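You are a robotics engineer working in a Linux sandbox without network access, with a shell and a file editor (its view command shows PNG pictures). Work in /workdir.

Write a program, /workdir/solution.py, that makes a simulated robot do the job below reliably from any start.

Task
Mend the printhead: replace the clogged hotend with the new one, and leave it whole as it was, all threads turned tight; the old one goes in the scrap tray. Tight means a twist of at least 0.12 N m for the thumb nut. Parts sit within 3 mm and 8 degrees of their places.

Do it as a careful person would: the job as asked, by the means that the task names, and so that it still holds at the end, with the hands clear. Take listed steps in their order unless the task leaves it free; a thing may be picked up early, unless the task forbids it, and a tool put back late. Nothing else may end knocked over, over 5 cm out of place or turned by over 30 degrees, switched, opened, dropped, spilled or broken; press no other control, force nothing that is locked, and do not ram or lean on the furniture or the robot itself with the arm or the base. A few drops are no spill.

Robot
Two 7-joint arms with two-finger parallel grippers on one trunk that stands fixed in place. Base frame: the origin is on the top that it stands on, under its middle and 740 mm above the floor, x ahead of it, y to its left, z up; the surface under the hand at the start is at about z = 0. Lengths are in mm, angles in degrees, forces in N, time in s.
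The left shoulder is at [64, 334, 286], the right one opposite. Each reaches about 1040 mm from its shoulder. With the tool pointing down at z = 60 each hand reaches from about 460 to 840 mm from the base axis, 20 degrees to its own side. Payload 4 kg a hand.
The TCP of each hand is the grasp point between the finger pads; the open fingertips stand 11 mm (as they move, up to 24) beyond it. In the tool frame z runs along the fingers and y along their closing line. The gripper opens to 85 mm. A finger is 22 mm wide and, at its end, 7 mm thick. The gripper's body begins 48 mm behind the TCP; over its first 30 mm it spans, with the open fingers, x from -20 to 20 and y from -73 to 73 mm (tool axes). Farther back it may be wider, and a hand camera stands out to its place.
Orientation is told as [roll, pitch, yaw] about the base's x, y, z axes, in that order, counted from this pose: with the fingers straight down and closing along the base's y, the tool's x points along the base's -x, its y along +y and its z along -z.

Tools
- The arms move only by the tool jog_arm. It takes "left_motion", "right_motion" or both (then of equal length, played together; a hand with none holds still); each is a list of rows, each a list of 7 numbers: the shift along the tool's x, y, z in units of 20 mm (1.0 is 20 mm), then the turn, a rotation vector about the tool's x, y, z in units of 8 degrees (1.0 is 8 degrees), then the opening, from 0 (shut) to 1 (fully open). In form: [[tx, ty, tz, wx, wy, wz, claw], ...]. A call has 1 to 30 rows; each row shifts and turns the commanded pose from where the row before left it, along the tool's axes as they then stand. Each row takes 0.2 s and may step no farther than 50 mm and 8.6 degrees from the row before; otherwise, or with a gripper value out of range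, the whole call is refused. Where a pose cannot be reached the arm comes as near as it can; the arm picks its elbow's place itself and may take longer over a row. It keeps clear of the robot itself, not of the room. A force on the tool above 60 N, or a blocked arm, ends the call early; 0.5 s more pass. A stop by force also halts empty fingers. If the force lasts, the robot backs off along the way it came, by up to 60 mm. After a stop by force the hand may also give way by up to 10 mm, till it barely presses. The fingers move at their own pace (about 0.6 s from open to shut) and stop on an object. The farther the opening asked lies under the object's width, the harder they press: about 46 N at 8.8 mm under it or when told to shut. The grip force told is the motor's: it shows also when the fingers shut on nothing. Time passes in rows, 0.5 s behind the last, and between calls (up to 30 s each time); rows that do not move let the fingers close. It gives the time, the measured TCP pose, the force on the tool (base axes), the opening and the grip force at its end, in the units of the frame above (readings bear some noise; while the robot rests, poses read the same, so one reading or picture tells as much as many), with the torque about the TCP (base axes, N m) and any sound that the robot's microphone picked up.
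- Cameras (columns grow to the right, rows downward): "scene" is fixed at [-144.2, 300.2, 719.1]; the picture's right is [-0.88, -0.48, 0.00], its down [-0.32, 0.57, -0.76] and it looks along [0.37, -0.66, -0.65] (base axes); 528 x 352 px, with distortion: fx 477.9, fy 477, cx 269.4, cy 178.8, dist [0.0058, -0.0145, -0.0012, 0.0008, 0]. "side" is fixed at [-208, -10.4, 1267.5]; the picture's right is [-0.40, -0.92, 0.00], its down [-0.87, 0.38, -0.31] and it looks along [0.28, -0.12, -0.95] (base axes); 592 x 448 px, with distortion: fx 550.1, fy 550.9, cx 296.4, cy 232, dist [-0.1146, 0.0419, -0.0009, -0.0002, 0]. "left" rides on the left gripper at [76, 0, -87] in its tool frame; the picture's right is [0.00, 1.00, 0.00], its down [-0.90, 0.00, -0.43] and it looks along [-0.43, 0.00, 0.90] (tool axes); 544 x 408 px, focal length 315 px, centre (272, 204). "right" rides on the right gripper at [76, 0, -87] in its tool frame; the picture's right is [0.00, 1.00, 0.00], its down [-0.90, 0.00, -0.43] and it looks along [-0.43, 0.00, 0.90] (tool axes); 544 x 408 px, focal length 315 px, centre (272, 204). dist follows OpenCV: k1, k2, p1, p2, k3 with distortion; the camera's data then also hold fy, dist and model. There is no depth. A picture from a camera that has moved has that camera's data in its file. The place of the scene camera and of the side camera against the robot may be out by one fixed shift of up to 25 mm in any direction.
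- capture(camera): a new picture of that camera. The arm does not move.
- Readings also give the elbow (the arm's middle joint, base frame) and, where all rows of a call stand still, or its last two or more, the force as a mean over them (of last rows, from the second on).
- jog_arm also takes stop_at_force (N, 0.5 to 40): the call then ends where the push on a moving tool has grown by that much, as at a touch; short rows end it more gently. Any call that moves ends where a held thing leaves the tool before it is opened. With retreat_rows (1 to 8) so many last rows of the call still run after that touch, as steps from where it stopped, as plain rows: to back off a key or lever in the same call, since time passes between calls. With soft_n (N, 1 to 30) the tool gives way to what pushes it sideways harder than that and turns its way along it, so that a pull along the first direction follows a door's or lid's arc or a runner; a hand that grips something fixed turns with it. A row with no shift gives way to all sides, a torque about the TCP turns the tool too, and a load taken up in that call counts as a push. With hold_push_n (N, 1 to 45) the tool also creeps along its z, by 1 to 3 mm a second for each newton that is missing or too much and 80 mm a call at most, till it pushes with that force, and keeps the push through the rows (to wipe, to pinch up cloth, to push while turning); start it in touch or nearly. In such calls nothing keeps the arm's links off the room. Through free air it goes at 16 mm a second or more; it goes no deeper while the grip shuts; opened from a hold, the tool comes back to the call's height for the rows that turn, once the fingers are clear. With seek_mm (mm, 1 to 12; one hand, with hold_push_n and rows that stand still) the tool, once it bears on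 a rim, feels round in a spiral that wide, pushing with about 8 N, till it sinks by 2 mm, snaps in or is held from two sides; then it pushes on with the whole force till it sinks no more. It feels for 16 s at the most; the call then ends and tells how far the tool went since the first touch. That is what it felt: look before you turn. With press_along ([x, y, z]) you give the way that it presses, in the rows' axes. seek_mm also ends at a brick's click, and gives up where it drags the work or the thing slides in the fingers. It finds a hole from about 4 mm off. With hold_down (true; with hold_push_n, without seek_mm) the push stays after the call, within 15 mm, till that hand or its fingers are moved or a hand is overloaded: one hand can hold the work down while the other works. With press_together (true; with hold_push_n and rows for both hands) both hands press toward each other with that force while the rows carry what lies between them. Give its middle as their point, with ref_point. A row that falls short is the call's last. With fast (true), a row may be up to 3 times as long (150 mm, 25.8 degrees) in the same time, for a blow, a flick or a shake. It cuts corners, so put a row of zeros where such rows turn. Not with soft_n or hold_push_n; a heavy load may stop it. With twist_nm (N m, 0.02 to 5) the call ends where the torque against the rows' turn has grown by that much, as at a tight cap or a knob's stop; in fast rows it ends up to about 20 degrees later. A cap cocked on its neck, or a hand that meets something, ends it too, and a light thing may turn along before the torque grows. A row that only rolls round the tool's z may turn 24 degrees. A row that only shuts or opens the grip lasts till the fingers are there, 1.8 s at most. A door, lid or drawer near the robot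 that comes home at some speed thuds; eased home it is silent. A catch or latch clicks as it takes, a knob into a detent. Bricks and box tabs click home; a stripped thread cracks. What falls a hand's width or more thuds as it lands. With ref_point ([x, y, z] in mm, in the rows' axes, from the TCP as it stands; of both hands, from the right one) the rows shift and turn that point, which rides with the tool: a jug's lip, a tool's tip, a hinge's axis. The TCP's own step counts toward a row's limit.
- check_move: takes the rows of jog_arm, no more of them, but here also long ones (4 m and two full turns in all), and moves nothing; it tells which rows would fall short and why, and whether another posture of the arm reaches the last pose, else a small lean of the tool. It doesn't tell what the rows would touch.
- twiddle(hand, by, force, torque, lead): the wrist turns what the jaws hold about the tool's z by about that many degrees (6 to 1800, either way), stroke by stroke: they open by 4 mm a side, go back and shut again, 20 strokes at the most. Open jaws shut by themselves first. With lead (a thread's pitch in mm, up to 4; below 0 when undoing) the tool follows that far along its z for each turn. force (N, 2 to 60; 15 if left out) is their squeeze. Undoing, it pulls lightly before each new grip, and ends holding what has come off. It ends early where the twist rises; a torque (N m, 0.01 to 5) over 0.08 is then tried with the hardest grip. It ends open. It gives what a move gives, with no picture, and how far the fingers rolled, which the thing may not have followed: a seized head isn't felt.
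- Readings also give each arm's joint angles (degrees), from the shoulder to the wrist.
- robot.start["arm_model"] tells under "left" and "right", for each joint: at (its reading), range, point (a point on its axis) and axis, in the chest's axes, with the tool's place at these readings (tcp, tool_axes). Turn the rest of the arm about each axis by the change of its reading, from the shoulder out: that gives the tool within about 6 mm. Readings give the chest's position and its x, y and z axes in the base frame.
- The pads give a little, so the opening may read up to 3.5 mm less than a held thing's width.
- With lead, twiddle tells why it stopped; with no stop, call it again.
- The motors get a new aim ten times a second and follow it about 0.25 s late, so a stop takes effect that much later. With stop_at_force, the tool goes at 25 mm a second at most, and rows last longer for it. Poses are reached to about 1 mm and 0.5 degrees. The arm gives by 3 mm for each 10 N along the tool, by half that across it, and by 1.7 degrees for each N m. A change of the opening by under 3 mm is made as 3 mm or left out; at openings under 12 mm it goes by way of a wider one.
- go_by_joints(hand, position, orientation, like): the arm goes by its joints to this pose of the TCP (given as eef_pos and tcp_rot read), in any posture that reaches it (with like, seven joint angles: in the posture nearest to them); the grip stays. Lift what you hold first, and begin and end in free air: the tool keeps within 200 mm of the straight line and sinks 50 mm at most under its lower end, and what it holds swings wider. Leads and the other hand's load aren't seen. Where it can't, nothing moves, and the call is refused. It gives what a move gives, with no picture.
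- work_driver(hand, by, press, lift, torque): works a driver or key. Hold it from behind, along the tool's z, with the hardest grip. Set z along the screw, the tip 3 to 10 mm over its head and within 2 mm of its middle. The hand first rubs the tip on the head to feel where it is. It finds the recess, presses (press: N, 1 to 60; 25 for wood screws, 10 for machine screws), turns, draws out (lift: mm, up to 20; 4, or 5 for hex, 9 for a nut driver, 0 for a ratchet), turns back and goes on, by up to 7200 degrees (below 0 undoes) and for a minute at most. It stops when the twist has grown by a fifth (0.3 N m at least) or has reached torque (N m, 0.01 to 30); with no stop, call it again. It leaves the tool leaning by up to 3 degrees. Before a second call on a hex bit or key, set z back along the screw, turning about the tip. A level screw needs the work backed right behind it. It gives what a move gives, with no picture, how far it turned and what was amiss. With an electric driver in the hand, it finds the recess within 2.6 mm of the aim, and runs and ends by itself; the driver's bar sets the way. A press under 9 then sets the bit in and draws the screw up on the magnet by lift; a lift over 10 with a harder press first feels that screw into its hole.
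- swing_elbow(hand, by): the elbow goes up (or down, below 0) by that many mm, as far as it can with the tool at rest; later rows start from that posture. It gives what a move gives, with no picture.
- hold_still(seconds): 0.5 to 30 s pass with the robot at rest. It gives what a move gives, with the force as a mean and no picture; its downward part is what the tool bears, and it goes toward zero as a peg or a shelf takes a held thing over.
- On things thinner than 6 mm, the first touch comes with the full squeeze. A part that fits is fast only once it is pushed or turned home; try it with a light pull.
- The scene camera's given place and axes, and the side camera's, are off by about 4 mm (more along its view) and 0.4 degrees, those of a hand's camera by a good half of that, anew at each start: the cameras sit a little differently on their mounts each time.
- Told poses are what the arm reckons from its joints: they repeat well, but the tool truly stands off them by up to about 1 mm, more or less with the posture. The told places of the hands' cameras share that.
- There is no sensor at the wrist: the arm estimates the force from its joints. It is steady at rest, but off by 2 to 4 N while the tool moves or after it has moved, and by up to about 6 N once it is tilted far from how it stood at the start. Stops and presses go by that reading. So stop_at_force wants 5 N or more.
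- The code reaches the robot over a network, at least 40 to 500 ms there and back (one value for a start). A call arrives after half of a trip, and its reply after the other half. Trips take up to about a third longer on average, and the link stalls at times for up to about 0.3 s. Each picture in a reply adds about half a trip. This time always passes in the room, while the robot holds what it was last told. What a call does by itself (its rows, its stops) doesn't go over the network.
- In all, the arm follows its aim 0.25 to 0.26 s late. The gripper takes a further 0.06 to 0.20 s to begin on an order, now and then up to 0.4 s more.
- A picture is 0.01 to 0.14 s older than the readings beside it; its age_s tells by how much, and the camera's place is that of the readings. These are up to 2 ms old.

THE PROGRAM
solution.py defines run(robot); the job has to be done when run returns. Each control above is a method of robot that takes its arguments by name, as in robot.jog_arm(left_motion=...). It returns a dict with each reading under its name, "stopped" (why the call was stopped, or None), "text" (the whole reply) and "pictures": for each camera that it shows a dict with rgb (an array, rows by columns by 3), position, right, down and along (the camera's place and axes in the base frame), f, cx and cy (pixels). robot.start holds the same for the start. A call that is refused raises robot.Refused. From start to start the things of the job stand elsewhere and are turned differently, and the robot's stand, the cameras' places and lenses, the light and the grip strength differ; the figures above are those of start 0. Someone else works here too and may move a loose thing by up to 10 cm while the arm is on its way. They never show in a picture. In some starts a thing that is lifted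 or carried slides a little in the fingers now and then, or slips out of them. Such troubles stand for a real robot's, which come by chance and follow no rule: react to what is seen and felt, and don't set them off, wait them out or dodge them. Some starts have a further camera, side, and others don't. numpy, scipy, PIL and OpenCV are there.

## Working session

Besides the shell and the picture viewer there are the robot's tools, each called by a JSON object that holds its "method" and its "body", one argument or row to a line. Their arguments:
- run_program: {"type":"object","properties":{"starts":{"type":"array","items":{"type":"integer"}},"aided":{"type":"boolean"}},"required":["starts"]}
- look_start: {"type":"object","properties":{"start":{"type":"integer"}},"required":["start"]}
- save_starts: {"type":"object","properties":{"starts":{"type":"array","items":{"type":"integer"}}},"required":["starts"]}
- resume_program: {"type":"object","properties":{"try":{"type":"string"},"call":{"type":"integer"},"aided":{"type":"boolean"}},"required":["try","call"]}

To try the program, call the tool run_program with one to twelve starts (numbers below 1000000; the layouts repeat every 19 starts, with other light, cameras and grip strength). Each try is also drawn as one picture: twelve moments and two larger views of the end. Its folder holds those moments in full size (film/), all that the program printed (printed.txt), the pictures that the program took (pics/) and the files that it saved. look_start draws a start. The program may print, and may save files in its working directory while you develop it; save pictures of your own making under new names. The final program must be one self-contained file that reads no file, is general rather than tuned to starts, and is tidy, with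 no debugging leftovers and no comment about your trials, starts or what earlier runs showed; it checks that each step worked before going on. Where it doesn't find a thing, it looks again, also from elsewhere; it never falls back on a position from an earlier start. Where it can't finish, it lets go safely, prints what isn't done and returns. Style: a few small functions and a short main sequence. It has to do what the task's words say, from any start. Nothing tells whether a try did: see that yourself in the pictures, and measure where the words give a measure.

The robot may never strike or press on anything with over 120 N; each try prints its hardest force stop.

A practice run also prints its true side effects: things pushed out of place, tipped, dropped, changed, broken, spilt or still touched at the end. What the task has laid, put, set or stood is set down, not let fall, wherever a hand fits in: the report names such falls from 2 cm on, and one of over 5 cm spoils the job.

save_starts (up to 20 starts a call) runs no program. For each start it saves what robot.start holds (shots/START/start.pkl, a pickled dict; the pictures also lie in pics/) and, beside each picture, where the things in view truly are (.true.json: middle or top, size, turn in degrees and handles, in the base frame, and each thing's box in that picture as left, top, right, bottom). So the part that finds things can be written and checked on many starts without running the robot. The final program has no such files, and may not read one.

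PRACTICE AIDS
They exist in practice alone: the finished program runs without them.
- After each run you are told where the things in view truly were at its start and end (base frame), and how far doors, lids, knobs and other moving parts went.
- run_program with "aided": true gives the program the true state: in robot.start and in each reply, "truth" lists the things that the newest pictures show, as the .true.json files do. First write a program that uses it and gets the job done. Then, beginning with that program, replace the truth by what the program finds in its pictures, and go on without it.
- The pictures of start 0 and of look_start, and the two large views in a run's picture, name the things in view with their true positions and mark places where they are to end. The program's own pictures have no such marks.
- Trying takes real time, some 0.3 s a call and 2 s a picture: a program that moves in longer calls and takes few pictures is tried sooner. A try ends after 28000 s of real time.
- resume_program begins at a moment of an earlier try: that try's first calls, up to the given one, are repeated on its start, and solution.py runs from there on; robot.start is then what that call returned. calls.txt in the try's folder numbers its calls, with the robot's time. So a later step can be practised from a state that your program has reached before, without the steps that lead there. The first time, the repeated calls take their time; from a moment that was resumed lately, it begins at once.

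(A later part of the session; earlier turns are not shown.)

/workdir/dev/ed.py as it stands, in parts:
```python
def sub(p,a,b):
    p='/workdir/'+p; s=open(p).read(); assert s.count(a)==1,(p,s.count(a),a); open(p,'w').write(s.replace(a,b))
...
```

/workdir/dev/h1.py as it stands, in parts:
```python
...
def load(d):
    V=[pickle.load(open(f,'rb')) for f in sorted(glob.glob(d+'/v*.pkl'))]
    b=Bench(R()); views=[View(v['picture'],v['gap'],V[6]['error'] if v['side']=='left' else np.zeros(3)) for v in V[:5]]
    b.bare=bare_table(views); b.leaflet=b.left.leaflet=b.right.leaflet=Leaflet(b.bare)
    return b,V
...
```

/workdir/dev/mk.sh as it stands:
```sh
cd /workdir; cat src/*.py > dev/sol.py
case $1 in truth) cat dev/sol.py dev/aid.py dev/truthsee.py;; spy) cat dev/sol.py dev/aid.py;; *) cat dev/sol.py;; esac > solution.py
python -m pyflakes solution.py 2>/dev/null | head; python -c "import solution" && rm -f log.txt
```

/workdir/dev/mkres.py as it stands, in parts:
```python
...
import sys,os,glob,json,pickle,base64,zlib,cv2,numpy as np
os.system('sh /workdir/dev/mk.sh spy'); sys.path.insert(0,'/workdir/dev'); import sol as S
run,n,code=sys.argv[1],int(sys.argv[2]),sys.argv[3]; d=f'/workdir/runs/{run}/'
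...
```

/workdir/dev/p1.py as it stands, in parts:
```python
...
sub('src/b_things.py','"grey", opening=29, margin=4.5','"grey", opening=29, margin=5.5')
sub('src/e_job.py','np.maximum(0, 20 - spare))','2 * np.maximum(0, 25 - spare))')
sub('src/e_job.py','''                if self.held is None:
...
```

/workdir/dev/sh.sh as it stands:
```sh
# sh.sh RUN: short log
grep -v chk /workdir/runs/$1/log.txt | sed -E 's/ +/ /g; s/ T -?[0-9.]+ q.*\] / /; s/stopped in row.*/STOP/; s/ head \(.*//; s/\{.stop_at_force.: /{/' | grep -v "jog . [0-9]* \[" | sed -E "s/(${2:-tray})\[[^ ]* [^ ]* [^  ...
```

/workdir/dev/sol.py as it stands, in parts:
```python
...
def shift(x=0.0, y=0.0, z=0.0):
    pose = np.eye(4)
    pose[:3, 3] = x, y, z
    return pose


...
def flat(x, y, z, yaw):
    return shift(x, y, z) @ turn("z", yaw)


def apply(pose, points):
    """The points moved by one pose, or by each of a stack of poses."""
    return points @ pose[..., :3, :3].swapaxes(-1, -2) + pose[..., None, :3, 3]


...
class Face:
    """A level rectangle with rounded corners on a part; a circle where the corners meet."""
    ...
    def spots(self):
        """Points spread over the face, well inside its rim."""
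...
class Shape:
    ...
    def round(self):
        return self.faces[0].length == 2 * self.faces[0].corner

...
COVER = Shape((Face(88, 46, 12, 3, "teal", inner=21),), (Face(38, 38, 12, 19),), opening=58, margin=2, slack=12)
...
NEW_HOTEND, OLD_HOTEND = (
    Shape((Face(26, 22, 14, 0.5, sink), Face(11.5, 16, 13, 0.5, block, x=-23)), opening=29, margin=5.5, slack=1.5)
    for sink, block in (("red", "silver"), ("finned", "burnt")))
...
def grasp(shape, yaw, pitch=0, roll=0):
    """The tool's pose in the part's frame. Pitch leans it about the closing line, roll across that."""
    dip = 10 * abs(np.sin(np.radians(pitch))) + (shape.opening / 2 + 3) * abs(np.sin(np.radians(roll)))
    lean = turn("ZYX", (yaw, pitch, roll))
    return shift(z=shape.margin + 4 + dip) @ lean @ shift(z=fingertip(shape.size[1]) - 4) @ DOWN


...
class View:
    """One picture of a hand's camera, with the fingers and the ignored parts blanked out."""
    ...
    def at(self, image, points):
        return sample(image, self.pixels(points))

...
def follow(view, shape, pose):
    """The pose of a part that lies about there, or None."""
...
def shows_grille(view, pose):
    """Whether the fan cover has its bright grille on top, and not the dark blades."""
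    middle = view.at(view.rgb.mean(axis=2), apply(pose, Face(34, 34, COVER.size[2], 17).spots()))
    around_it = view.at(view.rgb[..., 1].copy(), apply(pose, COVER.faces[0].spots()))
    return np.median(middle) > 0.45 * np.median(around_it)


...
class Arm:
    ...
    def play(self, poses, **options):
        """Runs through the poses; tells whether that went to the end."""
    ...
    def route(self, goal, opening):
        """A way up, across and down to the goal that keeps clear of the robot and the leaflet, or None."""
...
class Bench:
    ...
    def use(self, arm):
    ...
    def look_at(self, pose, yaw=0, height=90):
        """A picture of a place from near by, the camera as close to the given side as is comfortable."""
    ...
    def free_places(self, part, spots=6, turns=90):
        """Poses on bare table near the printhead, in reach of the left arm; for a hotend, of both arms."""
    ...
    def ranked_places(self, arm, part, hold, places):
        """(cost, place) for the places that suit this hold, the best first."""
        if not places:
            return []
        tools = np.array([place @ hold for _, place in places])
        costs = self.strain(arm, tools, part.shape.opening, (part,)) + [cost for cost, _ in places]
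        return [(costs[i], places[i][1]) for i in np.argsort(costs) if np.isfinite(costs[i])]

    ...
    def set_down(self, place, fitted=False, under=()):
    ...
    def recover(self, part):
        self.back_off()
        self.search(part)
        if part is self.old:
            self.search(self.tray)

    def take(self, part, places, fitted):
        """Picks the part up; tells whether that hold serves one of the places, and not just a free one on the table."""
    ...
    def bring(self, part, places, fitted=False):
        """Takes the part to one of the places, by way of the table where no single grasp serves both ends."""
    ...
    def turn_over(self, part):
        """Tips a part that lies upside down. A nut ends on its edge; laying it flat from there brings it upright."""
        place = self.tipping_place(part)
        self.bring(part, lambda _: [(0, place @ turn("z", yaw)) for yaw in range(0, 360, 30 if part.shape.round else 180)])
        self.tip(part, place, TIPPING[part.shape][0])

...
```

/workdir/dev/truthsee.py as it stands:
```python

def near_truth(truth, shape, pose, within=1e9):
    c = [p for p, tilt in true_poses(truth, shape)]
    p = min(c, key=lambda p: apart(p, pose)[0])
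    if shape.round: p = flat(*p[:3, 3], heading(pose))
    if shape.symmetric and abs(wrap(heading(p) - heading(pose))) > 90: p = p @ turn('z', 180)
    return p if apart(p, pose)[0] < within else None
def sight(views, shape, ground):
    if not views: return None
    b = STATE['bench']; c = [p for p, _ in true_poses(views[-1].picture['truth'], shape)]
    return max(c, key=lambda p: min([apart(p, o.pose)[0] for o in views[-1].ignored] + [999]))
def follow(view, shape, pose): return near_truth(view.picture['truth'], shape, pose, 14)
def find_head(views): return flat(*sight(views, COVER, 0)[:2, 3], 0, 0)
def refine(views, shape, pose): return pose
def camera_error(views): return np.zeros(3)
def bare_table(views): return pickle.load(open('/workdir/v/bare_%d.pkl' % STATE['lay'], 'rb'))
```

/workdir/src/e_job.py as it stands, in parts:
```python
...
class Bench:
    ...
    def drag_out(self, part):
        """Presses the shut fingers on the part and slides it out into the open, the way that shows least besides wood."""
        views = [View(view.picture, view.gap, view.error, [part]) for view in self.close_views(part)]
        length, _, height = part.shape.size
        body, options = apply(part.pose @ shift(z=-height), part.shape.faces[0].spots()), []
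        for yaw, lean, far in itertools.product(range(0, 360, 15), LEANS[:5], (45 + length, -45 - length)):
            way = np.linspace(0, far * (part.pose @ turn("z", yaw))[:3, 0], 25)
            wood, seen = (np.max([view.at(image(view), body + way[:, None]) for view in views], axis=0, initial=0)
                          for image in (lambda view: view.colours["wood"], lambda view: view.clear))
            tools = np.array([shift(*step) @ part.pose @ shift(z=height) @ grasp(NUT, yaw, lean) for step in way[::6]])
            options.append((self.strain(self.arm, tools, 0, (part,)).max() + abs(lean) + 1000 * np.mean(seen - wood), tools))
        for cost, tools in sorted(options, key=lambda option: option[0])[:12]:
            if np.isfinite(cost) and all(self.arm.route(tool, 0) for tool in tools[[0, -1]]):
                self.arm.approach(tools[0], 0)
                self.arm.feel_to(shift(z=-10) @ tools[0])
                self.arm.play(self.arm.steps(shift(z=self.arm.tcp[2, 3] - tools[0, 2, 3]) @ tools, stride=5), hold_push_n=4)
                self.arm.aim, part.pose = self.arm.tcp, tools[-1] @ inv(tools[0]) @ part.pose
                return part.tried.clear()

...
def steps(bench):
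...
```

```bash
cd /workdir && grep -A3 hold_push_n runs/026_start140/log.txt | grep -v chk| sed -E 's/ +/ /g; s/ T -?[0-9.]+ q.*\] / /' | cut -c1-260 | head -12; grep ' pic ' runs/026_start140/log.txt | sed -E 's/(new|cover|nut|clo|tray)\[[^ ]* [^ ]* [^ ]*//g; s/ +/ /g' | tail -22 | awk 'NR%3==0'; grep -B3 -A3 '60 N' runs/026_start140/log.txt | cut -c1-200 | head; grep -n "60" runs/026_start140/calls.txt | grep -iv 's jog_arm$\|check\|capture' | head -3
```

```text
1258.9 jog l 29 {'hold_push_n': 4} [74.7, -185.9, 29.2] [-0.1, 0.0, -164.7] g 0.0 40.2 F [1.2, 0.0, 1.5] stopped in row 26 (left hand): the force on the tool passed its limit at 60 N (the readings are from after the 
1258.9 > recover hotend clamp 
1258.9 > back_off 
1260.4 jog l 1 [75.1, -187.2, 29.9] [-0.1, 0.0, -164.7] g 28.3 0.1 F [0.3, 0.2, 1.7] 
--
1446.9 jog l 29 {'hold_push_n': 4} [-27.4, -219.2, 29.2] [0.1, 0.0, -164.9] g 0.0 39.8 F [3.0, 0.0, 7.1] 
1446.9 > recover hotend clamp 
1446.9 > back_off 
1449.0 jog l 1 [-27.5, -218.7, 29.1] [0.0, 0.0, -164.9] g 28.0 0.1 F [2.6, -0.9, 0.3] 
1266.8 pic 17 clamp[97, -186, 3]/-166/0 
1306.5 pic 20 clamp[96, -185, 3]/-165/0 
1338.7 pic 23 clamp[96, -185, 3]/-165/0 
1372.7 pic 26 clamp[96, -185, 3]/-165/0 
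1405.3 pic 29 clamp[96, -185, 3]/-165/0 
1426.7 pic 32 clamp[96, -185, 3]/-165/0 
1477.4 pic 35 clamp[-30, -210, 3]/-166/0 
1246.8      jog l 1  [179.2, -160.4, 125.4] [-0.2, -0.1, -165.6] g 0.0 40.4 F [0.0, -0.7, -1.5] T -0.08 q [82, 37, 10, 89, -7, 54, -84]  
1251.5      jog l 19 {'stop_at_force': 8} [178.8, -160.9, 33.5] [-0.2, -0.1, -165.6] g 0.0 40.2 F [0.6, -1.0, 1.0] T 0.03 q [81, 45, 8, 93, -9, 41, -82]  
1253.0      jog l 6 {'stop_at_force': 7} [179.0, -161.2, 33.1] [-0.1, -0.1, -165.6] g 0.0 40.4 F [1.1, 0.1, 1.3] T 0.14 q [81, 45, 8, 93, -9, 41, -82] stopped in row 4 (left hand): the force on the to
1258.9      jog l 29 {'hold_push_n': 4} [74.7, -185.9, 29.2] [-0.1, 0.0, -164.7] g 0.0 40.2 F [1.2, 0.0, 1.5] T -0.03 q [94, 47, 10, 91, -11, 42, -94] stopped in row 26 (left hand): the force on the t
1258.9 > recover hotend clamp 
1258.9 > back_off 
1260.4      jog l 1  [75.1, -187.2, 29.9] [-0.1, 0.0, -164.7] g 28.3 0.1 F [0.3, 0.2, 1.7] T 0.05 q [94, 47, 10, 91, -11, 42, -94]  
```

```bash
cd /workdir && python - <<'EOF'
import sys; sys.path.insert(0,'/workdir/dev')
from ed import sub
sub('src/e_job.py',"""                self.arm.play(self.arm.steps(shift(z=self.arm.tcp[2, 3] - tools[0, 2, 3]) @ tools, stride=5), hold_push_n=4)
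""","""                touching = shift(z=self.arm.tcp[2, 3] - tools[0, 2, 3]) @ tools
                self.arm.play(self.arm.steps(touching, stride=5), hold_push_n=4, stop_at_force=15)
""")
EOF
grep -n ' pic ' runs/022_start109/log.txt | sed -n '42,45p' | cut -c1-60; python dev/mkres.py 022_start109 43 "n = b.nuts[0]; b.recover(n); b.bring(n, b.seat_places, fitted=True)"
```

```text
902:1082.3    pic 42 new[158, -300, 43]/-90/0 clamp[171, -30
909:1086.5    pic 43 new[158, -300, 43]/-90/0 clamp[171, -30
927:1104.9    pic 44 new[158, -300, 43]/-90/0 cover[170, -30
931:1109.9    pic 45 new[158, -300, 43]/-90/0 clamp[171, -30
resume 022_start109 at call 808
```

{"method": "resume_program", "body": {
  "try": "022_start109",
  "call": 808,
  "aided": true
}}

```text
start 109: the program ran to its end; ended at 1542 s after 415 calls; force stops 0; side effects: none; picture: runs/027_start109/film.png
truly, at the start (base frame, mm): new hotend middle [31.0, -541.0, 7.0], turned -134.0 degrees; fan cover middle [170.0, -300.0, 61.0], turned -90.0 degrees; thumb nut middle [170.0, -266.0, 72.0], turned -90.0 degrees; thumb nut middle [170.0, -334.0, 72.0], turned -90.0 degrees; clogged hotend middle [158.0, -300.0, 43.0], turned -90.0 degrees; scrap top [298.0, -440.0, 4.0], turned 113.0 degrees; leaflet middle [482.0, -350.0, 133.0], turned -89.0 degrees; tape measure middle [520.0, 0.0, 33.0], turned 82.0 degrees; scrap tray middle [298.0, -440.0, 11.0], turned 113.0 degrees; parts rest middle [259.0, -156.0, 6.0], turned -76.0 degrees
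truly, at the end (base frame, mm): new hotend middle [158.0, -300.0, 43.0], turned -90.0 degrees; hotend clamp middle [171.0, -301.0, 53.0], turned -90.0 degrees; fan cover middle [169.0, -300.0, 61.0], turned 90.0 degrees; thumb nut middle [170.0, -267.0, 73.0], turned -56.0 degrees; thumb nut middle [321.0, -276.0, 6.0], turned 33.0 degrees; clogged hotend middle [291.0, -424.0, 11.0], turned -23.0 degrees; scrap top [298.0, -440.0, 4.0], turned 113.0 degrees; parts rest middle [263.0, -158.0, 6.0], turned -69.0 degrees; scrap tray middle [298.0, -440.0, 11.0], turned 113.0 degrees; leaflet middle [482.0, -350.0, 133.0], turned -89.0 degrees
trying again: the fingers met something beside the left thumb nut
trying again: the left thumb nut is not in the fingers
trying again: the left thumb nut is not in the fingers
trying again: the left thumb nut is not in the fingers
trying again: the left thumb nut lay where the fingers could not get beside it
trying again: the fingers met something beside the left thumb nut
trying again: the left thumb nut is not in the fingers
trying again: the left thumb nut is not in the fingers
trying again: the left thumb nut is not in the fingers
trying again: the left thumb nut lay where the fingers could not get beside it
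trying again: the left thumb nut lay on its side
```

```bash
cd /workdir; sh dev/sh.sh 027_start109 'new|cover|clamp|clo|tray' | grep -v ' pic ' | head -70
```

```text
1087.3 spot left thumb nut 0.0 (235.4 -211.9 0.0 y0.0 t0) 0
1098.1 spot left thumb nut 0.98 (236.2 -212.0 0.0 y0.0 t0) 2 err [-0.6 -0.5 0. ] 0.0
1098.1 > bring left thumb nut seat_places {'fitted': True}
1098.1 > pick left thumb nut (0.0 0.0 26.1 y-90.0 t0) (0.0 0.0 26.1 y-90.0 t0) 
1103.5 confirm left thumb nut (236.3 -212.2 0.0 y0.0 t0) moved 0.2 like 0.99 err [-0.4 -0.6 0. ] 0.0
1108.8 jog l 18 {8} [236.4, -211.8, 38.1] [0.2, -0.1, 90.2] g 27.6 0.1 F [0.5, 0.9, -0.3] 
1110.5 jog l 6 {7} [236.4, -212.2, 35.4] [0.3, -0.1, 90.2] g 27.6 0.2 F [0.1, 1.0, 0.7] STOP
1111.3 jog l 1 {8} [236.2, -212.3, 35.6] [-0.2, 0.1, 90.1] g 27.6 0.1 F [-0.3, 0.4, 0.3] 
1112.8 jog l 5 {7} [236.6, -212.5, 35.5] [-0.2, 0.1, 90.2] g 27.6 0.0 F [0.3, 0.5, 0.8] STOP
1113.6 jog l 1 {8} [235.9, -211.7, 35.6] [0.2, 0.0, 89.7] g 27.6 0.1 F [0.0, 0.6, 0.6] 
1115.1 jog l 5 {7} [236.0, -212.0, 35.4] [0.2, 0.0, 89.7] g 27.6 0.1 F [0.3, 0.7, 1.3] STOP
1115.1 < pick !! the fingers met something beside the left thumb nut | nut[237, -212, 6]/-43/180 nut[321, -276, 6]/33/0 
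1116.4 spot left thumb nut 0.0 (236.3 -212.2 0.0 y0.0 t0) 0
1127.0 spot left thumb nut 0.98 (236.3 -212.1 0.0 y0.0 t0) 2 err [-0.5 -0.5 0. ] 0.0
1127.0 > pick left thumb nut (4.5 2.6 28.0 y30.0 t15) (4.5 2.6 28.0 y30.0 t15) 
1135.6 confirm left thumb nut (236.3 -212.1 0.0 y0.0 t0) moved 0.0 like 0.98 err [-0.4 -0.5 0. ] 0.0
1136.7 > grope_for left thumb nut (240.8 -209.5 28.0 y30.0 t15) 
1141.3 jog l 19 {8} [240.8, -209.4, 37.6] [-0.1, -14.9, -149.9] g 27.6 0.5 F [-0.3, -0.5, 3.1] STOP
1143.2 < pick !! the left thumb nut is not in the fingers | nut[237, -212, 6]/-43/180 nut[321, -276, 6]/33/0 
1145.6 spot left thumb nut 0.0 (236.3 -212.1 0.0 y0.0 t0) 0
1155.1 spot left thumb nut 0.99 (236.2 -211.9 0.0 y0.0 t0) 2 err [-0.6 -0.5 0. ] 0.0
1155.1 > pick left thumb nut (-4.5 2.6 28.0 y-30.0 t15) (-4.5 2.6 28.0 y-30.0 t15) 
1162.3 confirm left thumb nut (236.4 -211.9 0.0 y0.0 t0) moved 0.2 like 1.00 err [-0.5 -0.4 0. ] 0.0
1163.4 > grope_for left thumb nut (231.9 -209.3 28.0 y-30.0 t15) 
1168.1 jog l 19 {8} [231.5, -209.4, 37.5] [-0.4, 15.0, 149.8] g 28.1 0.3 F [-2.2, 1.3, 2.2] STOP
1170.2 < pick !! the left thumb nut is not in the fingers | nut[237, -212, 6]/-43/180 nut[321, -276, 6]/33/0 
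1172.6 spot left thumb nut 0.0 (236.4 -211.9 0.0 y0.0 t0) 0
1182.2 spot left thumb nut 0.99 (236.1 -212.0 0.0 y0.0 t0) 2 err [-0.7 -0.6 0. ] 0.0
1182.2 > pick left thumb nut (0.0 5.2 28.0 y-90.0 t15) (0.0 5.2 28.0 y-90.0 t15) 
1188.2 confirm left thumb nut (236.1 -211.6 0.0 y0.0 t0) moved 0.4 like 1.00 err [-0.9 -0.3 0. ] 0.0
1189.3 > grope_for left thumb nut (236.1 -206.4 28.0 y-90.0 t15) 
1194.0 jog l 19 {8} [235.7, -206.6, 37.3] [0.1, 15.1, 90.2] g 28.1 0.0 F [0.4, 0.9, 1.5] STOP
1196.0 < pick !! the left thumb nut is not in the fingers | nut[237, -212, 6]/-43/180 nut[321, -276, 6]/33/0 
1198.6 spot left thumb nut 0.0 (236.1 -211.6 0.0 y0.0 t0) 0
1210.5 spot left thumb nut 0.97 (236.1 -211.7 0.0 y0.0 t0) 2 err [-0.9 -0.4 0. ] 0.0
1210.5 > drag_out left thumb nut 
1232.5 jog l 18 {8} [236.3, -211.4, 38.4] [0.0, -0.3, -179.9] g 0.0 35.8 F [0.2, 0.6, 1.2] 
1234.3 jog l 6 {7} [236.4, -211.6, 34.9] [0.0, -0.3, -179.9] g 0.0 39.3 F [-0.3, -0.1, 1.5] STOP
1238.3 jog l 17 {'hold_push_n': 4, 'stop_at_force': 15} [298.9, -211.7, 30.2] [-0.2, 0.3, -179.9] g 0.0 36.2 F [-1.2, 0.0, 2.2] 
1241.0 spot left thumb nut 0.0 (299.1 -211.7 0.0 y0.0 t0) 0
1249.7 spot left thumb nut 0.96 (252.3 -212.9 0.0 y0.0 t0) 2 err [-0.6 -0.4 0. ] 0.0
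1249.7 > pick left thumb nut (0.0 0.0 26.1 y-90.0 t0) (0.0 0.0 26.1 y-90.0 t0) 
1253.7 confirm left thumb nut (252.2 -212.5 0.0 y0.0 t0) moved 0.5 like 1.00 err [-0.9 -0.1 0. ] 0.0
1259.0 jog l 18 {8} [251.8, -211.8, 38.9] [0.0, 0.0, 89.8] g 28.1 0.1 F [0.5, 0.7, 2.5] 
1260.9 jog l 6 {7} [252.1, -212.8, 35.5] [0.1, 0.0, 89.8] g 28.1 0.2 F [-0.2, 1.0, 2.4] STOP
1261.7 jog l 1 {8} [251.6, -211.5, 35.5] [0.0, 0.1, 89.8] g 28.1 0.2 F [-0.4, 0.9, 2.2] 
1263.1 jog l 5 {7} [252.1, -212.6, 35.4] [0.1, 0.0, 89.8] g 28.1 0.1 F [-0.6, 1.1, 2.9] STOP
1264.0 jog l 1 {8} [252.5, -211.4, 35.6] [0.0, 0.0, 90.3] g 28.1 0.3 F [-0.3, 0.7, 2.9] 
1265.5 jog l 5 {7} [252.5, -211.7, 35.6] [0.1, 0.0, 90.3] g 28.1 0.2 F [-0.2, 0.6, 3.0] STOP
1265.5 < pick !! the fingers met something beside the left thumb nut | nut[253, -213, 6]/-43/180 nut[321, -276, 6]/33/0 
1266.7 spot left thumb nut 0.0 (252.2 -212.5 0.0 y0.0 t0) 0
1278.3 spot left thumb nut 0.98 (252.4 -212.6 0.0 y0.0 t0) 2 err [-0.7 -0.2 0. ] 0.0
1278.3 > pick left thumb nut (-4.5 2.6 28.0 y-30.0 t15) (-4.5 2.6 28.0 y-30.0 t15) 
1285.5 confirm left thumb nut (252.7 -212.8 0.0 y0.0 t0) moved 0.3 like 1.00 err [-0.4 -0.1 0. ] 0.0
1286.5 > grope_for left thumb nut (248.2 -210.2 28.0 y-30.0 t15) 
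1291.1 jog l 19 {8} [248.2, -210.4, 37.6] [0.0, 14.9, 150.0] g 28.1 0.6 F [-2.2, 1.4, 1.7] STOP
1293.4 < pick !! the left thumb nut is not in the fingers | nut[253, -213, 6]/-43/180 nut[321, -276, 6]/33/0 
1295.8 spot left thumb nut 0.0 (252.7 -212.8 0.0 y0.0 t0) 0
1305.3 spot left thumb nut 0.98 (252.4 -212.5 0.0 y0.0 t0) 2 err [-0.8 -0.1 0. ] 0.0
1305.3 > pick left thumb nut (4.5 2.6 28.0 y-150.0 t15) (4.5 2.6 28.0 y-150.0 t15) 
1312.5 confirm left thumb nut (252.1 -212.1 0.0 y0.0 t0) moved 0.5 like 0.95 err [-1.3 0.1 0. ] 0.0
1313.5 > grope_for left thumb nut (256.6 -209.5 28.0 y-150.0 t15) 
1318.2 jog l 19 {8} [256.3, -209.1, 37.4] [0.2, 15.0, 30.2] g 28.1 0.6 F [-0.2, -1.0, 1.8] STOP
1320.0 < pick !! the left thumb nut is not in the fingers | nut[253, -213, 6]/-43/180 nut[321, -276, 6]/33/0 
1322.5 spot left thumb nut 0.0 (252.1 -212.1 0.0 y0.0 t0) 0
1335.6 spot left thumb nut 0.98 (252.2 -212.8 0.0 y0.0 t0) 2 err [-0.7 -0.4 0. ] 0.0
1335.6 > pick left thumb nut (0.0 5.2 28.0 y-90.0 t15) (0.0 5.2 28.0 y-90.0 t15) 
1341.7 confirm left thumb nut (252.1 -212.9 0.0 y0.0 t0) moved 0.2 like 1.00 err [-0.7 -0.6 0. ] 0.0
1342.7 > grope_for left thumb nut (252.1 -207.7 28.0 y-90.0 t15) 
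1347.5 jog l 19 {8} [252.7, -208.6, 37.3] [-0.3, 15.2, 89.7] g 28.1 0.0 F [-0.6, 0.5, 1.6] STOP
```

```bash
cd /workdir && sh dev/mk.sh spy && cat > dev/h6.py <<'EOF'
import sys,glob,pickle,numpy as np
sys.path.insert(0,'/workdir/dev'); import sol as S
from sol import *
res={}
for d in sorted(glob.glob('/workdir/runs/0[12]*')):
    for f in sorted(glob.glob(d+'/v*.pkl')):
        try: x=pickle.load(open(f,'rb'))
        except Exception: continue
        t=[t for t in x['picture'].get('truth',[]) if t['name']=='fan cover']
        if not t or 'tcp' not in x or x.get('held'): continue
        t=t[0]; c=t['centre']
        if abs(c[2]-61)>2 or norm(x['tcp'][:2,3]-c[:2])>12 or x['tcp'][2,3]>135: continue
        v=View(x['picture'],x['gap'],x['error']); pose=follow(v,COVER,flat(c[0],c[1],55,t['yaw']))
        if pose is None: continue
        m=v.at(v.rgb.mean(axis=2),apply(pose,Face(34,34,12,17).spots())); a=v.at(v.rgb[...,1].copy(),apply(pose,COVER.faces[0].spots()))
        res.setdefault(t['tilt']>90,[]).append((round(float(np.median(m)/np.median(a)),2),round(float(np.percentile(m,80)/np.median(a)),2),f[14:]))
for k,v in res.items(): print(k,len(v),sorted(v)[:4],sorted(v)[-2:],sorted(v,key=lambda e:e[1])[:3])
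EOF
python dev/h6.py
cat > dev/covertest.py <<'EOF'
def truth_of(name): return [(x['centre'], x['tilt']) for x in STATE['truth'] if x['name'] == name]
def flips(bench):
    cover = bench.cover
    for k in range(2):
        try: bench.turn_over(cover)
        except Mishap as why: print("mishap", why)
        bench.recover(cover); print('cover', k, truth_of('fan cover'), shows_grille(bench.look_at(cover.pose), cover.pose))
def topple(bench):
    """Lays the new hotend on its side by a roll of the hand."""
    new = bench.new
    bench.bring(new, bench.free_places)
    bench.use(bench.left); arm = bench.left
    for _, place in bench.ranked_places(arm, new, grasp(NEW_HOTEND, 0), bench.free_places(new)):
        if arm.route(place @ grasp(NEW_HOTEND, 0, 0, 52), 40): break
    bench.take(new, lambda _: [(0, place)], True); bench.hold = grasp(NEW_HOTEND, 0, 0, 52) @ shift(z=6)
    bench.leeway = 25; bench.set_down(place); new.pose = place
    bench.recover(new); print('new', truth_of('new hotend'))
    bench.bring(new, bench.tray_places); print('new', truth_of('new hotend'))
def steps(bench):
    yield "find", bench.take_stock
    for nut in bench.nuts: yield "nut", partial(bench.bring, nut, bench.free_places)
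    yield "flip", partial(flips, bench)
    yield "topple", partial(topple, bench)
EOF
cat dev/covertest.py >> solution.py; python -m pyflakes solution.py | head -3
```

```text
False 92 [(0.57, 0.62, '021_start118/v026.pkl'), (0.57, 0.64, '021_start118/v012.pkl'), (0.58, 0.65, '022_start126/v013.pkl'), (0.59, 0.66, '022_start121/v013.pkl')] [(0.82, 0.92, '022_start129/v012.pkl'), (0.93, 1.08, '014_start44/v035.pkl')] [(0.57, 0.62, '021_start118/v026.pkl'), (0.57, 0.64, '021_start118/v012.pkl'), (0.58, 0.65, '022_start126/v013.pkl')]
True 3 [(0.27, 0.4, '022_start124/v056.pkl'), (0.3, 0.44, '022_start127/v028.pkl'), (0.32, 0.44, '022_start109/v042.pkl')] [(0.3, 0.44, '022_start127/v028.pkl'), (0.32, 0.44, '022_start109/v042.pkl')] [(0.27, 0.4, '022_start124/v056.pkl'), (0.32, 0.44, '022_start109/v042.pkl'), (0.3, 0.44, '022_start127/v028.pkl')]
python3.13: No module named pyflakes
```

{"method": "run_program", "body": {
  "starts": [152,161,167,156,159,169],
  "aided": true
}}

```text
start 152: the program ran to its end; ended at 708 s after 495 calls; force stops 0; side effects: none; picture: runs/028_start152/film.png
truly, at the start (base frame, mm): new hotend middle [70.0, -163.0, 7.0], turned -57.0 degrees; hotend clamp middle [170.0, -100.0, 52.0], turned -90.0 degrees; fan cover middle [170.0, -100.0, 61.0], turned -90.0 degrees; thumb nut middle [170.0, -66.0, 72.0], turned -90.0 degrees; thumb nut middle [170.0, -134.0, 72.0], turned -90.0 degrees; clogged hotend middle [158.0, -100.0, 43.0], turned -90.0 degrees; scrap top [190.0, -301.0, 4.0], turned -68.0 degrees; leaflet middle [416.0, -192.0, 133.0], turned -98.0 degrees; tape measure middle [520.0, 200.0, 33.0], turned 82.0 degrees; scrap tray middle [190.0, -301.0, 11.0], turned -68.0 degrees
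truly, at the end (base frame, mm): new hotend middle [189.0, -304.0, 11.0], turned -113.0 degrees; hotend clamp middle [170.0, -100.0, 53.0], turned -90.0 degrees; fan cover middle [286.0, 170.0, 6.0], turned -120.0 degrees; thumb nut middle [257.0, -220.0, 6.0], turned 84.0 degrees; thumb nut middle [288.0, 20.0, 6.0], turned 113.0 degrees; clogged hotend middle [158.0, -100.0, 43.0], turned -90.0 degrees; scrap top [190.0, -302.0, 4.0], turned -68.0 degrees; scrap tray middle [190.0, -302.0, 11.0], turned -68.0 degrees; leaflet middle [468.0, -194.0, 133.0], turned -107.0 degrees; parts rest middle [169.0, 47.0, 6.0], turned -108.0 degrees
cover 0 [([287.0, 171.0, 6.0], 180)] False
cover 1 [([286.0, 170.0, 6.0], 0)] True
new [([297.0, 89.0, 7.0], 0)]
new [([189.0, -304.0, 11.0], 0)]

start 161: the program ran to its end; ended at 621 s after 451 calls; force stops 0; side effects: none; picture: runs/028_start161/film.png
truly, at the start (base frame, mm): new hotend middle [14.0, -178.0, 7.0], turned 10.0 degrees; fan cover middle [170.0, -50.0, 61.0], turned -90.0 degrees; thumb nut middle [170.0, -16.0, 72.0], turned -90.0 degrees; thumb nut middle [170.0, -84.0, 72.0], turned -90.0 degrees; clogged hotend middle [158.0, -50.0, 43.0], turned -90.0 degrees; scrap top [189.0, -259.0, 4.0], turned -63.0 degrees; leaflet middle [499.0, -33.0, 133.0], turned -96.0 degrees; scrap tray middle [189.0, -259.0, 11.0], turned -63.0 degrees; tape measure middle [520.0, 250.0, 33.0], turned 82.0 degrees; parts rest middle [223.0, 56.0, 6.0], turned -91.0 degrees
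truly, at the end (base frame, mm): new hotend middle [187.0, -260.0, 11.0], turned 72.0 degrees; hotend clamp middle [170.0, -50.0, 53.0], turned -90.0 degrees; fan cover middle [281.0, 210.0, 6.0], turned -122.0 degrees; thumb nut middle [254.0, -171.0, 6.0], turned 179.0 degrees; thumb nut middle [319.0, -46.0, 6.0], turned 115.0 degrees; clogged hotend middle [158.0, -50.0, 43.0], turned -90.0 degrees; scrap top [189.0, -259.0, 4.0], turned -63.0 degrees; scrap tray middle [189.0, -259.0, 11.0], turned -63.0 degrees; parts rest middle [223.0, 56.0, 6.0], turned -91.0 degrees; leaflet middle [499.0, -33.0, 133.0], turned -96.0 degrees
cover 0 [([279.0, 207.0, 6.0], 180)] False
cover 1 [([281.0, 210.0, 6.0], 0)] True
new [([313.0, -125.0, 7.0], 0)]
new [([187.0, -260.0, 11.0], 0)]

start 167: the program ran to its end; ended at 674 s after 445 calls; force stops 0; side effects: none; picture: runs/028_start167/film.png
truly, at the start (base frame, mm): new hotend middle [-2.0, -231.0, 7.0], turned 163.0 degrees; fan cover middle [120.0, -50.0, 61.0], turned -90.0 degrees; thumb nut middle [120.0, -16.0, 72.0], turned -90.0 degrees; thumb nut middle [120.0, -84.0, 72.0], turned -90.0 degrees; clogged hotend middle [108.0, -50.0, 43.0], turned -90.0 degrees; scrap top [176.0, -289.0, 4.0], turned -79.0 degrees; leaflet middle [373.0, -25.0, 133.0], turned -98.0 degrees
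truly, at the end (base frame, mm): new hotend middle [247.0, 150.0, 7.0], turned 72.0 degrees; hotend clamp middle [121.0, -50.0, 53.0], turned -90.0 degrees; fan cover middle [312.0, 317.0, 6.0], turned -90.0 degrees; thumb nut middle [139.0, 72.0, 6.0], turned -85.0 degrees; thumb nut middle [187.0, -172.0, 6.0], turned 81.0 degrees; clogged hotend middle [108.0, -50.0, 43.0], turned -90.0 degrees; scrap top [176.0, -289.0, 4.0], turned -79.0 degrees; parts rest middle [122.0, 154.0, 6.0], turned -54.0 degrees; leaflet middle [382.0, -28.0, 133.0], turned -97.0 degrees; tape measure middle [470.0, 250.0, 33.0], turned 82.0 degrees
cover 0 [([313.0, 319.0, 6.0], 180)] False
cover 1 [([312.0, 317.0, 6.0], 0)] True
Stopped: the new hotend does not go down into its place. Not done: topple.

start 156: the program ran to its end; ended at 814 s after 602 calls; force stops 0; side effects: none; picture: runs/028_start156/film.png
truly, at the start (base frame, mm): new hotend middle [241.0, -589.0, 7.0], turned -69.0 degrees; hotend clamp middle [170.0, -300.0, 52.0], turned -90.0 degrees; fan cover middle [170.0, -300.0, 61.0], turned -90.0 degrees; thumb nut middle [170.0, -266.0, 72.0], turned -90.0 degrees; thumb nut middle [170.0, -334.0, 72.0], turned -90.0 degrees; clogged hotend middle [158.0, -300.0, 43.0], turned -90.0 degrees; scrap top [298.0, -430.0, 4.0], turned 4.0 degrees; tape measure middle [520.0, 0.0, 33.0], turned 82.0 degrees; leaflet middle [503.0, -329.0, 133.0], turned -89.0 degrees; scrap tray middle [298.0, -430.0, 11.0], turned 4.0 degrees; parts rest middle [213.0, -153.0, 6.0], turned -106.0 degrees
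truly, at the end (base frame, mm): new hotend middle [293.0, -85.0, 7.0], turned 158.0 degrees; hotend clamp middle [171.0, -300.0, 53.0], turned -90.0 degrees; fan cover middle [78.0, -132.0, 6.0], turned 180.0 degrees; thumb nut middle [336.0, -336.0, 6.0], turned 14.0 degrees; thumb nut middle [320.0, -275.0, 6.0], turned -90.0 degrees; clogged hotend middle [158.0, -300.0, 43.0], turned -90.0 degrees; scrap top [298.0, -430.0, 4.0], turned 4.0 degrees; black plug middle [170.0, 211.0, 6.0], turned -90.0 degrees; black plug middle [170.0, 259.0, 6.0], turned -90.0 degrees; black lead middle [49.0, 235.0, 3.0]
trying again: the left thumb nut is not in the fingers
cover 0 [([79.0, -132.0, 6.0], 180)] False
cover 1 [([78.0, -132.0, 6.0], 0)] True
Stopped: the left arm finds no way. Not done: topple.

start 159: the program ran to its end; ended at 892 s after 626 calls; force stops 0; side effects: none; picture: runs/028_start159/film.png
truly, at the start (base frame, mm): new hotend middle [66.0, -590.0, 7.0], turned 110.0 degrees; hotend clamp middle [170.0, -300.0, 52.0], turned -90.0 degrees; fan cover middle [170.0, -300.0, 61.0], turned -90.0 degrees; thumb nut middle [170.0, -266.0, 72.0], turned -90.0 degrees; thumb nut middle [170.0, -334.0, 72.0], turned -90.0 degrees; clogged hotend middle [158.0, -300.0, 43.0], turned -90.0 degrees; scrap top [220.0, -494.0, 4.0], turned 82.0 degrees; tape measure middle [520.0, 0.0, 33.0], turned 82.0 degrees; leaflet middle [465.0, -355.0, 133.0], turned -75.0 degrees; scrap tray middle [220.0, -494.0, 11.0], turned 82.0 degrees
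truly, at the end (base frame, mm): new hotend middle [221.0, -474.0, 11.0], turned -8.0 degrees; hotend clamp middle [171.0, -301.0, 53.0], turned -90.0 degrees; fan cover middle [269.0, -50.0, 6.0], turned -151.0 degrees; thumb nut middle [120.0, -113.0, 6.0], turned 44.0 degrees; thumb nut middle [176.0, -96.0, 6.0], turned -30.0 degrees; clogged hotend middle [158.0, -300.0, 43.0], turned -90.0 degrees; scrap top [220.0, -494.0, 4.0], turned 82.0 degrees; scrap tray middle [220.0, -494.0, 11.0], turned 82.0 degrees; leaflet middle [465.0, -355.0, 133.0], turned -75.0 degrees; parts rest middle [189.0, -175.0, 6.0], turned -74.0 degrees
cover 0 [([269.0, -53.0, 6.0], 180)] False
cover 1 [([270.0, -53.0, 6.0], 0)] True
new [([320.0, -138.0, 7.0], 0)]
new [([221.0, -474.0, 11.0], 0)]

start 169: the program ran to its end; ended at 989 s after 658 calls; force stops 0; side effects: none; picture: runs/028_start169/film.png
truly, at the start (base frame, mm): new hotend middle [3.0, -434.0, 7.0], turned 171.0 degrees; fan cover middle [170.0, -300.0, 61.0], turned -90.0 degrees; thumb nut middle [170.0, -266.0, 72.0], turned -90.0 degrees; thumb nut middle [170.0, -334.0, 72.0], turned -90.0 degrees; clogged hotend middle [158.0, -300.0, 43.0], turned -90.0 degrees; scrap top [216.0, -538.0, 4.0], turned -105.0 degrees; leaflet middle [436.0, -354.0, 133.0], turned -90.0 degrees; tape measure middle [520.0, 0.0, 33.0], turned 82.0 degrees; scrap tray middle [216.0, -538.0, 11.0], turned -105.0 degrees
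truly, at the end (base frame, mm): new hotend middle [207.0, -553.0, 11.0], turned 164.0 degrees; hotend clamp middle [170.0, -300.0, 53.0], turned -90.0 degrees; fan cover middle [222.0, 60.0, 6.0], turned 117.0 degrees; thumb nut middle [241.0, -177.0, 6.0], turned -7.0 degrees; thumb nut middle [227.0, -122.0, 6.0], turned -27.0 degrees; clogged hotend middle [158.0, -300.0, 43.0], turned -90.0 degrees; scrap top [216.0, -538.0, 4.0], turned -105.0 degrees; scrap tray middle [216.0, -538.0, 11.0], turned -105.0 degrees; leaflet middle [436.0, -354.0, 133.0], turned -90.0 degrees; black plug middle [170.0, 211.0, 6.0], turned -90.0 degrees; black plug middle [170.0, 259.0, 6.0], turned -90.0 degrees; parts rest middle [125.0, -189.0, 6.0], turned -83.0 degrees; black lead middle [49.0, 235.0, 3.0]
cover 0 [([252.0, -8.0, 45.0], 103)] False
mishap the left arm was stopped (stopped in row 13 (left hand): the held thing left the tool; the commanded pose is now the measured one)
cover 1 [([222.0, 60.0, 6.0], 180)] False
new [([304.0, -104.0, 7.0], 0)]
new [([207.0, -553.0, 11.0], 0)]
```

```bash
cd /workdir && python - <<'EOF'
import pickle,glob
for s in (152,167):
    last=None
    for f in sorted(glob.glob(f'/workdir/runs/028_start{s}/v*.pkl')):
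        x=pickle.load(open(f,'rb'))
        t=[(t['centre'],t['yaw']) for t in x['picture']['truth'] if t['name']=='leaflet']
        if t and t!=last: print(s,f[-7:-4],t); last=t
        elif t: print(f[-7:-4],end=' ')
EOF
echo; cat dev/g2.py | head -30; grep -nE '> (turn_over|tip|set_down|pick)|pic ' runs/028_start152/log.txt | cut -c1-90 | tail -42 | sed -E 's/(new|clamp|cover|nut).*//' | tr '\n' ';'
```

```text
152 001 [([416.0, -192.0, 133.0], -98.0)]
002 003 004 005 006 007 008 009 010 011 012 013 014 015 016 017 019 020 021 022 023 024 152 025 [([468.0, -194.0, 133.0], -107.0)]
026 027 028 029 167 001 [([373.0, -25.0, 133.0], -98.0)]
002 003 004 005 006 007 008 009 010 011 012 013 014 015 016 017 018 019 020 021 022 023 024 167 025 [([382.0, -28.0, 133.0], -97.0)]

import re,glob,pickle,numpy as np,sys,json
from scipy.spatial.transform import Rotation as R
st=pickle.load(open(glob.glob('/workdir/shots/*/start.pkl')[0],'rb'))
m=st['arm_model']['left']; 
def elbow(q):
    p=np.array(m['point'][3],float)
    for j in (2,1,0):
        a=np.array(m['axis'][j]); o=np.array(m['point'][j]); p=o+R.from_rotvec(a*(q[j]-m['at'][j]),degrees=True).apply(p-o)
    return p+[0,0,286]
for f in sorted(glob.glob('/workdir/runs/%s*/log.txt'%sys.argv[1])):
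    Q=[(float(l.split()[0]),eval(re.search(r' q (\[.*?\])',l).group(1)),'blocked' in l) for l in open(f) if ' jog l' in l]
    E=np.array([elbow(q) for _,q,_ in Q]); i=E[:,2].argmin()
    b=[e.round().tolist() for e,x in zip(E,Q) if x[2]]
    print(f.split('/')[-2],'lowest',E[i].round(),'t',Q[i][0],Q[i][1],'pct',np.percentile(E[:,2],[1,10]).round(),b[:1],b[-1:])
30:  43.1    pic 6 ;34:  48.5    pic 7 ;43:  57.1    pic 8 ;149: 206.9 > set_down (256.0 -220.0 0.0 y0.0 t0)   ;157: 221.1    pic 9 ;165: 227.0    pic 10 ;271: 379.9 > set_down (288.0 20.0 0.0 y30.0 t0)   ;279: 393.4    pic 11 ;281: 393.4 > turn_over fan ;283: 393.4 > pick fan ;287: 399.6    pic 12 ;297: 411.4 > set_down (284.0 164.0 0.0 y60.0 t0)   ;305: 424.9    pic 13 ;307: 424.9 > tip fan ;316: 446.2 > set_down (284.0 164.0 0.0 y60.0 t0) ;331: 465.2    pic 14 ;335: 470.7    pic 15 ;340: 477.5    pic 16 ;341: 477.5 > turn_over fan ;343: 477.5 > pick fan ;347: 482.9    pic 17 ;357: 498.9 > set_down (284.0 164.0 0.0 y60.0 t0)   ;366: 512.5    pic 18 ;368: 512.5 > tip fan ;377: 530.4 > set_down (284.0 164.0 0.0 y60.0 t0) ;392: 549.7    pic 19 ;396: 555.1    pic 20 ;401: 563.4    pic 21 ;403: 563.4 > pick ;407: 569.9    pic 22 ;419: 586.7 > set_down (316.0 80.0 0.0 y32.4 t0)   ;427: 601.3    pic 23 ;429: 601.3 > pick ;433: 605.3    pic 24 ;442: 620.5 > set_down (316.0 80.0 0.0 y33.8 t0) ;489: 661.3    pic 25 ;493: 666.7    pic 26 ;496: 666.7 > pick ;500: 674.3    pic 27 ;510: 689.4 > set_down (199.9 -309.3 4.0 y-22.5 t0)   ;515: 696.4    pic 28 ;523: 707.2    pic 29 ;
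```

```bash
cd /workdir && grep -v chk runs/028_start169/log.txt | grep -m1 -A32 '> tip' | sed -E 's/ +/ /g; s/(new|clamp|nut|clo|tray)\[[^ ]* [^ ]* [^ ]*//g; s/ +/ /g; s/stopped in row.*/STOP/; s/\{.stop_at_force.: /{/' | cut -c1-190
```

```text
 683.9 > tip fan cover (216.0 -28.0 0.0 y30.0 t0) (38.9 0.0 26.1 y0.0 t38) 
 689.7 jog l 22 [249.9, -7.9, 125.1] [0.1, -37.9, -149.8] g 57.6 0.1 F [0.9, 1.8, 0.9] T 0.48 q [22, 37, -17, 108, -30, 54, -46] 
 690.6 jog l 1 [249.8, -8.1, 125.2] [0.2, -37.8, -150.0] g 57.6 0.0 F [1.0, 1.6, 1.0] T 0.43 q [22, 37, -17, 108, -30, 54, -46] 
 694.9 jog l 18 {8} [249.7, -7.9, 37.5] [0.2, -37.9, -150.0] g 57.6 0.0 F [0.8, 2.1, 1.4] T 0.52 q [22, 49, -17, 110, -31, 43, -39] 
 696.8 jog l 6 {7} [249.6, -7.6, 26.0] [0.2, -37.8, -150.0] g 57.6 0.1 F [0.3, 0.9, 1.6] T 0.42 q [22, 50, -17, 109, -31, 42, -38] 
 698.6 jog l 1 [249.7, -7.6, 26.1] [0.2, -37.8, -150.0] g 45.9 41.8 F [0.2, 0.9, 1.5] T 0.42 q [22, 50, -17, 109, -31, 42, -38] 
 703.3 jog l 20 {9} [250.4, -8.0, 124.7] [-0.2, -38.0, -149.7] g 45.9 42.2 F [-0.2, 1.0, -0.4] T 0.43 q [22, 37, -17, 108, -30, 55, -46] 
 704.2 jog l 1 {8} [250.3, -8.0, 124.4] [-0.3, -38.0, -149.7] g 45.9 41.9 F [-0.2, 0.9, -0.4] T 0.41 q [22, 37, -17, 108, -30, 55, -46] 
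 705.1 jog l 1 [250.4, -8.0, 124.5] [-0.3, -38.0, -149.7] g 45.9 41.7 F [-0.3, 0.9, -0.4] T 0.43 q [22, 37, -17, 108, -30, 55, -46] 
 705.1 > set_down (216.0 -28.0 0.0 y30.0 t0) 
 709.9 jog l 13 [227.1, -22.3, 125.0] [0.1, 65.1, -149.7] g 45.9 41.4 F [0.9, 0.9, 1.0] T 0.01 q [101, 54, 4, 95, 42, 82, -154] 
 710.8 jog l 1 [227.2, -21.9, 124.7] [-0.2, 64.9, -149.9] g 45.9 42.1 F [0.9, 0.9, 1.1] T -0.02 q [101, 54, 4, 95, 42, 82, -154] 
 713.1 jog l 8 {8} [227.4, -21.2, 84.5] [-0.2, 65.0, -149.9] g 45.9 41.8 F [1.4, 0.8, 2.0] T 0.13 q [101, 59, 5, 95, 42, 79, -157] 
 714.9 jog l 6 {7} [226.9, -22.2, 80.1] [-0.2, 65.0, -149.9] g 45.9 42.2 F [1.6, -0.1, 2.8] T 0.2 q [101, 60, 5, 94, 42, 79, -157] STOP
 716.2 jog l 1 [227.3, -21.3, 80.3] [-0.3, 65.0, -150.0] g 58.5 0.0 F [1.8, -0.5, 2.1] T 0.26 q [101, 60, 5, 94, 42, 79, -157] 
 717.3 jog l 2 [226.8, -22.1, 125.5] [-0.3, 64.9, -150.0] g 58.5 0.1 F [2.1, -0.2, 0.3] T 0.1 q [101, 54, 5, 95, 42, 82, -154] 
 717.3 > recover fan cover 
 717.3 > back_off 
 718.5 jog l 1 [226.8, -22.1, 125.0] [-0.3, 65.0, -150.0] g 58.5 0.0 F [2.1, -0.2, 0.3] T 0.1 q [101, 54, 5, 95, 42, 82, -154] 
 718.5 > search fan cover 
 718.5 spot fan cover 0.0 (216.0 -28.0 0.0 y30.0 t0) 0 head (169.1 -299.4 0.0 y0.0 t0)
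 722.1 jog l 11 [225.9, -27.9, 190.4] [0.2, 0.5, 179.7] g 58.5 0.1 F [-0.3, 0.9, 0.6] T 0.19 q [48, 20, -22, 106, 10, 54, -75] 
 723.5 jog l 1 [225.7, -27.8, 190.1] [0.1, 0.2, 179.7] g 61.2 0.1 F [0.0, 0.5, 0.6] T 0.24 q [47, 21, -22, 105, 10, 54, -74] 
 724.4 jog l 1 [225.7, -27.8, 190.1] [0.0, 0.2, 179.7] g 61.2 0.1 F [0.0, 0.4, 0.5] T 0.25 q [47, 21, -22, 105, 10, 54, -74] 
 724.4 pic 14 
 728.0 jog l 11 [216.1, -37.5, 189.6] [0.2, 0.0, 89.6] g 61.2 0.1 F [0.3, 1.5, 0.5] T 0.41 q [34, 27, -46, 104, 22, 58, 1] 
 728.9 jog l 1 [216.2, -37.7, 189.7] [0.2, 0.1, 89.8] g 61.2 0.1 F [0.2, 1.5, 0.5] T 0.36 q [34, 27, -46, 104, 22, 58, 1] 
 729.8 jog l 1 [216.2, -37.7, 189.7] [0.2, 0.1, 89.8] g 61.2 0.0 F [0.1, 1.6, 0.6] T 0.41 q [34, 27, -46, 104, 22, 58, 1] 
 729.8 pic 15 
 729.8 spot fan cover 1.0 (221.5 -24.2 0.0 y30.0 t0) 2 head (169.1 -299.4 0.0 y0.0 t0)
 734.7 jog l 13 [231.7, -23.5, 124.5] [-0.1, 0.1, 179.9] g 61.2 0.1 F [0.7, 1.2, 2.0] T 0.43 q [49, 27, -19, 111, 13, 43, -76] 
 735.6 jog l 1 [231.8, -23.4, 125.0] [0.0, 0.1, 179.9] g 61.2 0.0 F [0.8, 1.2, 2.1] T 0.41 q [49, 27, -19, 111, 13, 43, -76] 
 736.5 jog l 1 [231.8, -23.4, 125.0] [0.0, 0.1, 179.9] g 61.2 0.0 F [0.7, 1.2, 2.0] T 0.41 q [49, 27, -19, 111, 13, 43, -76] 
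```

```bash
cd /workdir && python dev/mkres.py 022_start120 28 "n = b.new; b.recover(n); b.bring(n, b.seat_places, fitted=True)"
```

```text
resume 022_start120 at call 452
```

{"method": "resume_program", "body": {
  "try": "022_start120",
  "call": 452,
  "aided": true
}}

```text
start 120: the program ran to its end; ended at 1460 s after 631 calls; force stops 0; side effects: none; picture: runs/029_start120/film.png
truly, at the start (base frame, mm): new hotend middle [105.0, -215.0, 7.0], turned -136.0 degrees; fan cover middle [170.0, -100.0, 61.0], turned -90.0 degrees; thumb nut middle [170.0, -66.0, 72.0], turned -90.0 degrees; thumb nut middle [170.0, -134.0, 72.0], turned -90.0 degrees; clogged hotend middle [158.0, -100.0, 43.0], turned -90.0 degrees; scrap top [219.0, -249.0, 4.0], turned -115.0 degrees; leaflet middle [450.0, -194.0, 133.0], turned -85.0 degrees; tape measure middle [520.0, 200.0, 33.0], turned 82.0 degrees; scrap tray middle [219.0, -249.0, 11.0], turned -115.0 degrees; parts rest middle [263.0, 103.0, 6.0], turned -107.0 degrees
truly, at the end (base frame, mm): new hotend middle [301.0, 9.0, 11.0], turned 69.0 degrees; hotend clamp middle [116.0, 86.0, 3.0], turned -90.0 degrees; fan cover middle [36.0, -142.0, 6.0], turned -90.0 degrees; thumb nut middle [172.0, 21.0, 6.0], turned 82.0 degrees; thumb nut middle [228.0, 24.0, 6.0], turned 112.0 degrees; clogged hotend middle [218.0, -249.0, 11.0], turned 65.0 degrees; scrap top [219.0, -249.0, 4.0], turned -115.0 degrees; parts rest middle [263.0, 103.0, 6.0], turned -107.0 degrees; leaflet middle [467.0, -199.0, 133.0], turned -89.0 degrees; scrap tray middle [219.0, -249.0, 11.0], turned -115.0 degrees; tape measure middle [520.0, 200.0, 33.0], turned 82.0 degrees
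trying again: the new hotend is not where it should be
trying again: the new hotend lay on its side
trying again: the new hotend is not where it should be
trying again: the new hotend lay on its side
trying again: the new hotend lay on its side
trying again: the new hotend is not where it should be
trying again: the new hotend lay on its side
trying again: the new hotend is not where it should be
trying again: the new hotend lay on its side
trying again: the new hotend lay on its side
trying again: the new hotend is not where it should be
trying again: the new hotend lay on its side
trying again: the new hotend lay on its side
trying again: the new hotend is not where it should be
Traceback (most recent call last):
  File "solution.py", line 1382, in run
    n = b.new; b.recover(n); b.bring(n, b.seat_places, fitted=True)
                             ~~~~~~~^^^^^^^^^^^^^^^^^^^^^^^^^^^^^^^
  File "solution.py", line 1342, in g
    try: r = f(self, *a, **k)
             ~^^^^^^^^^^^^^^^
  File "solution.py", line 1045, in bring
    raise Stuck(f"the {part.name} could not be brought to its place")
<run_path>.Stuck: the new hotend could not be brought to its place
```

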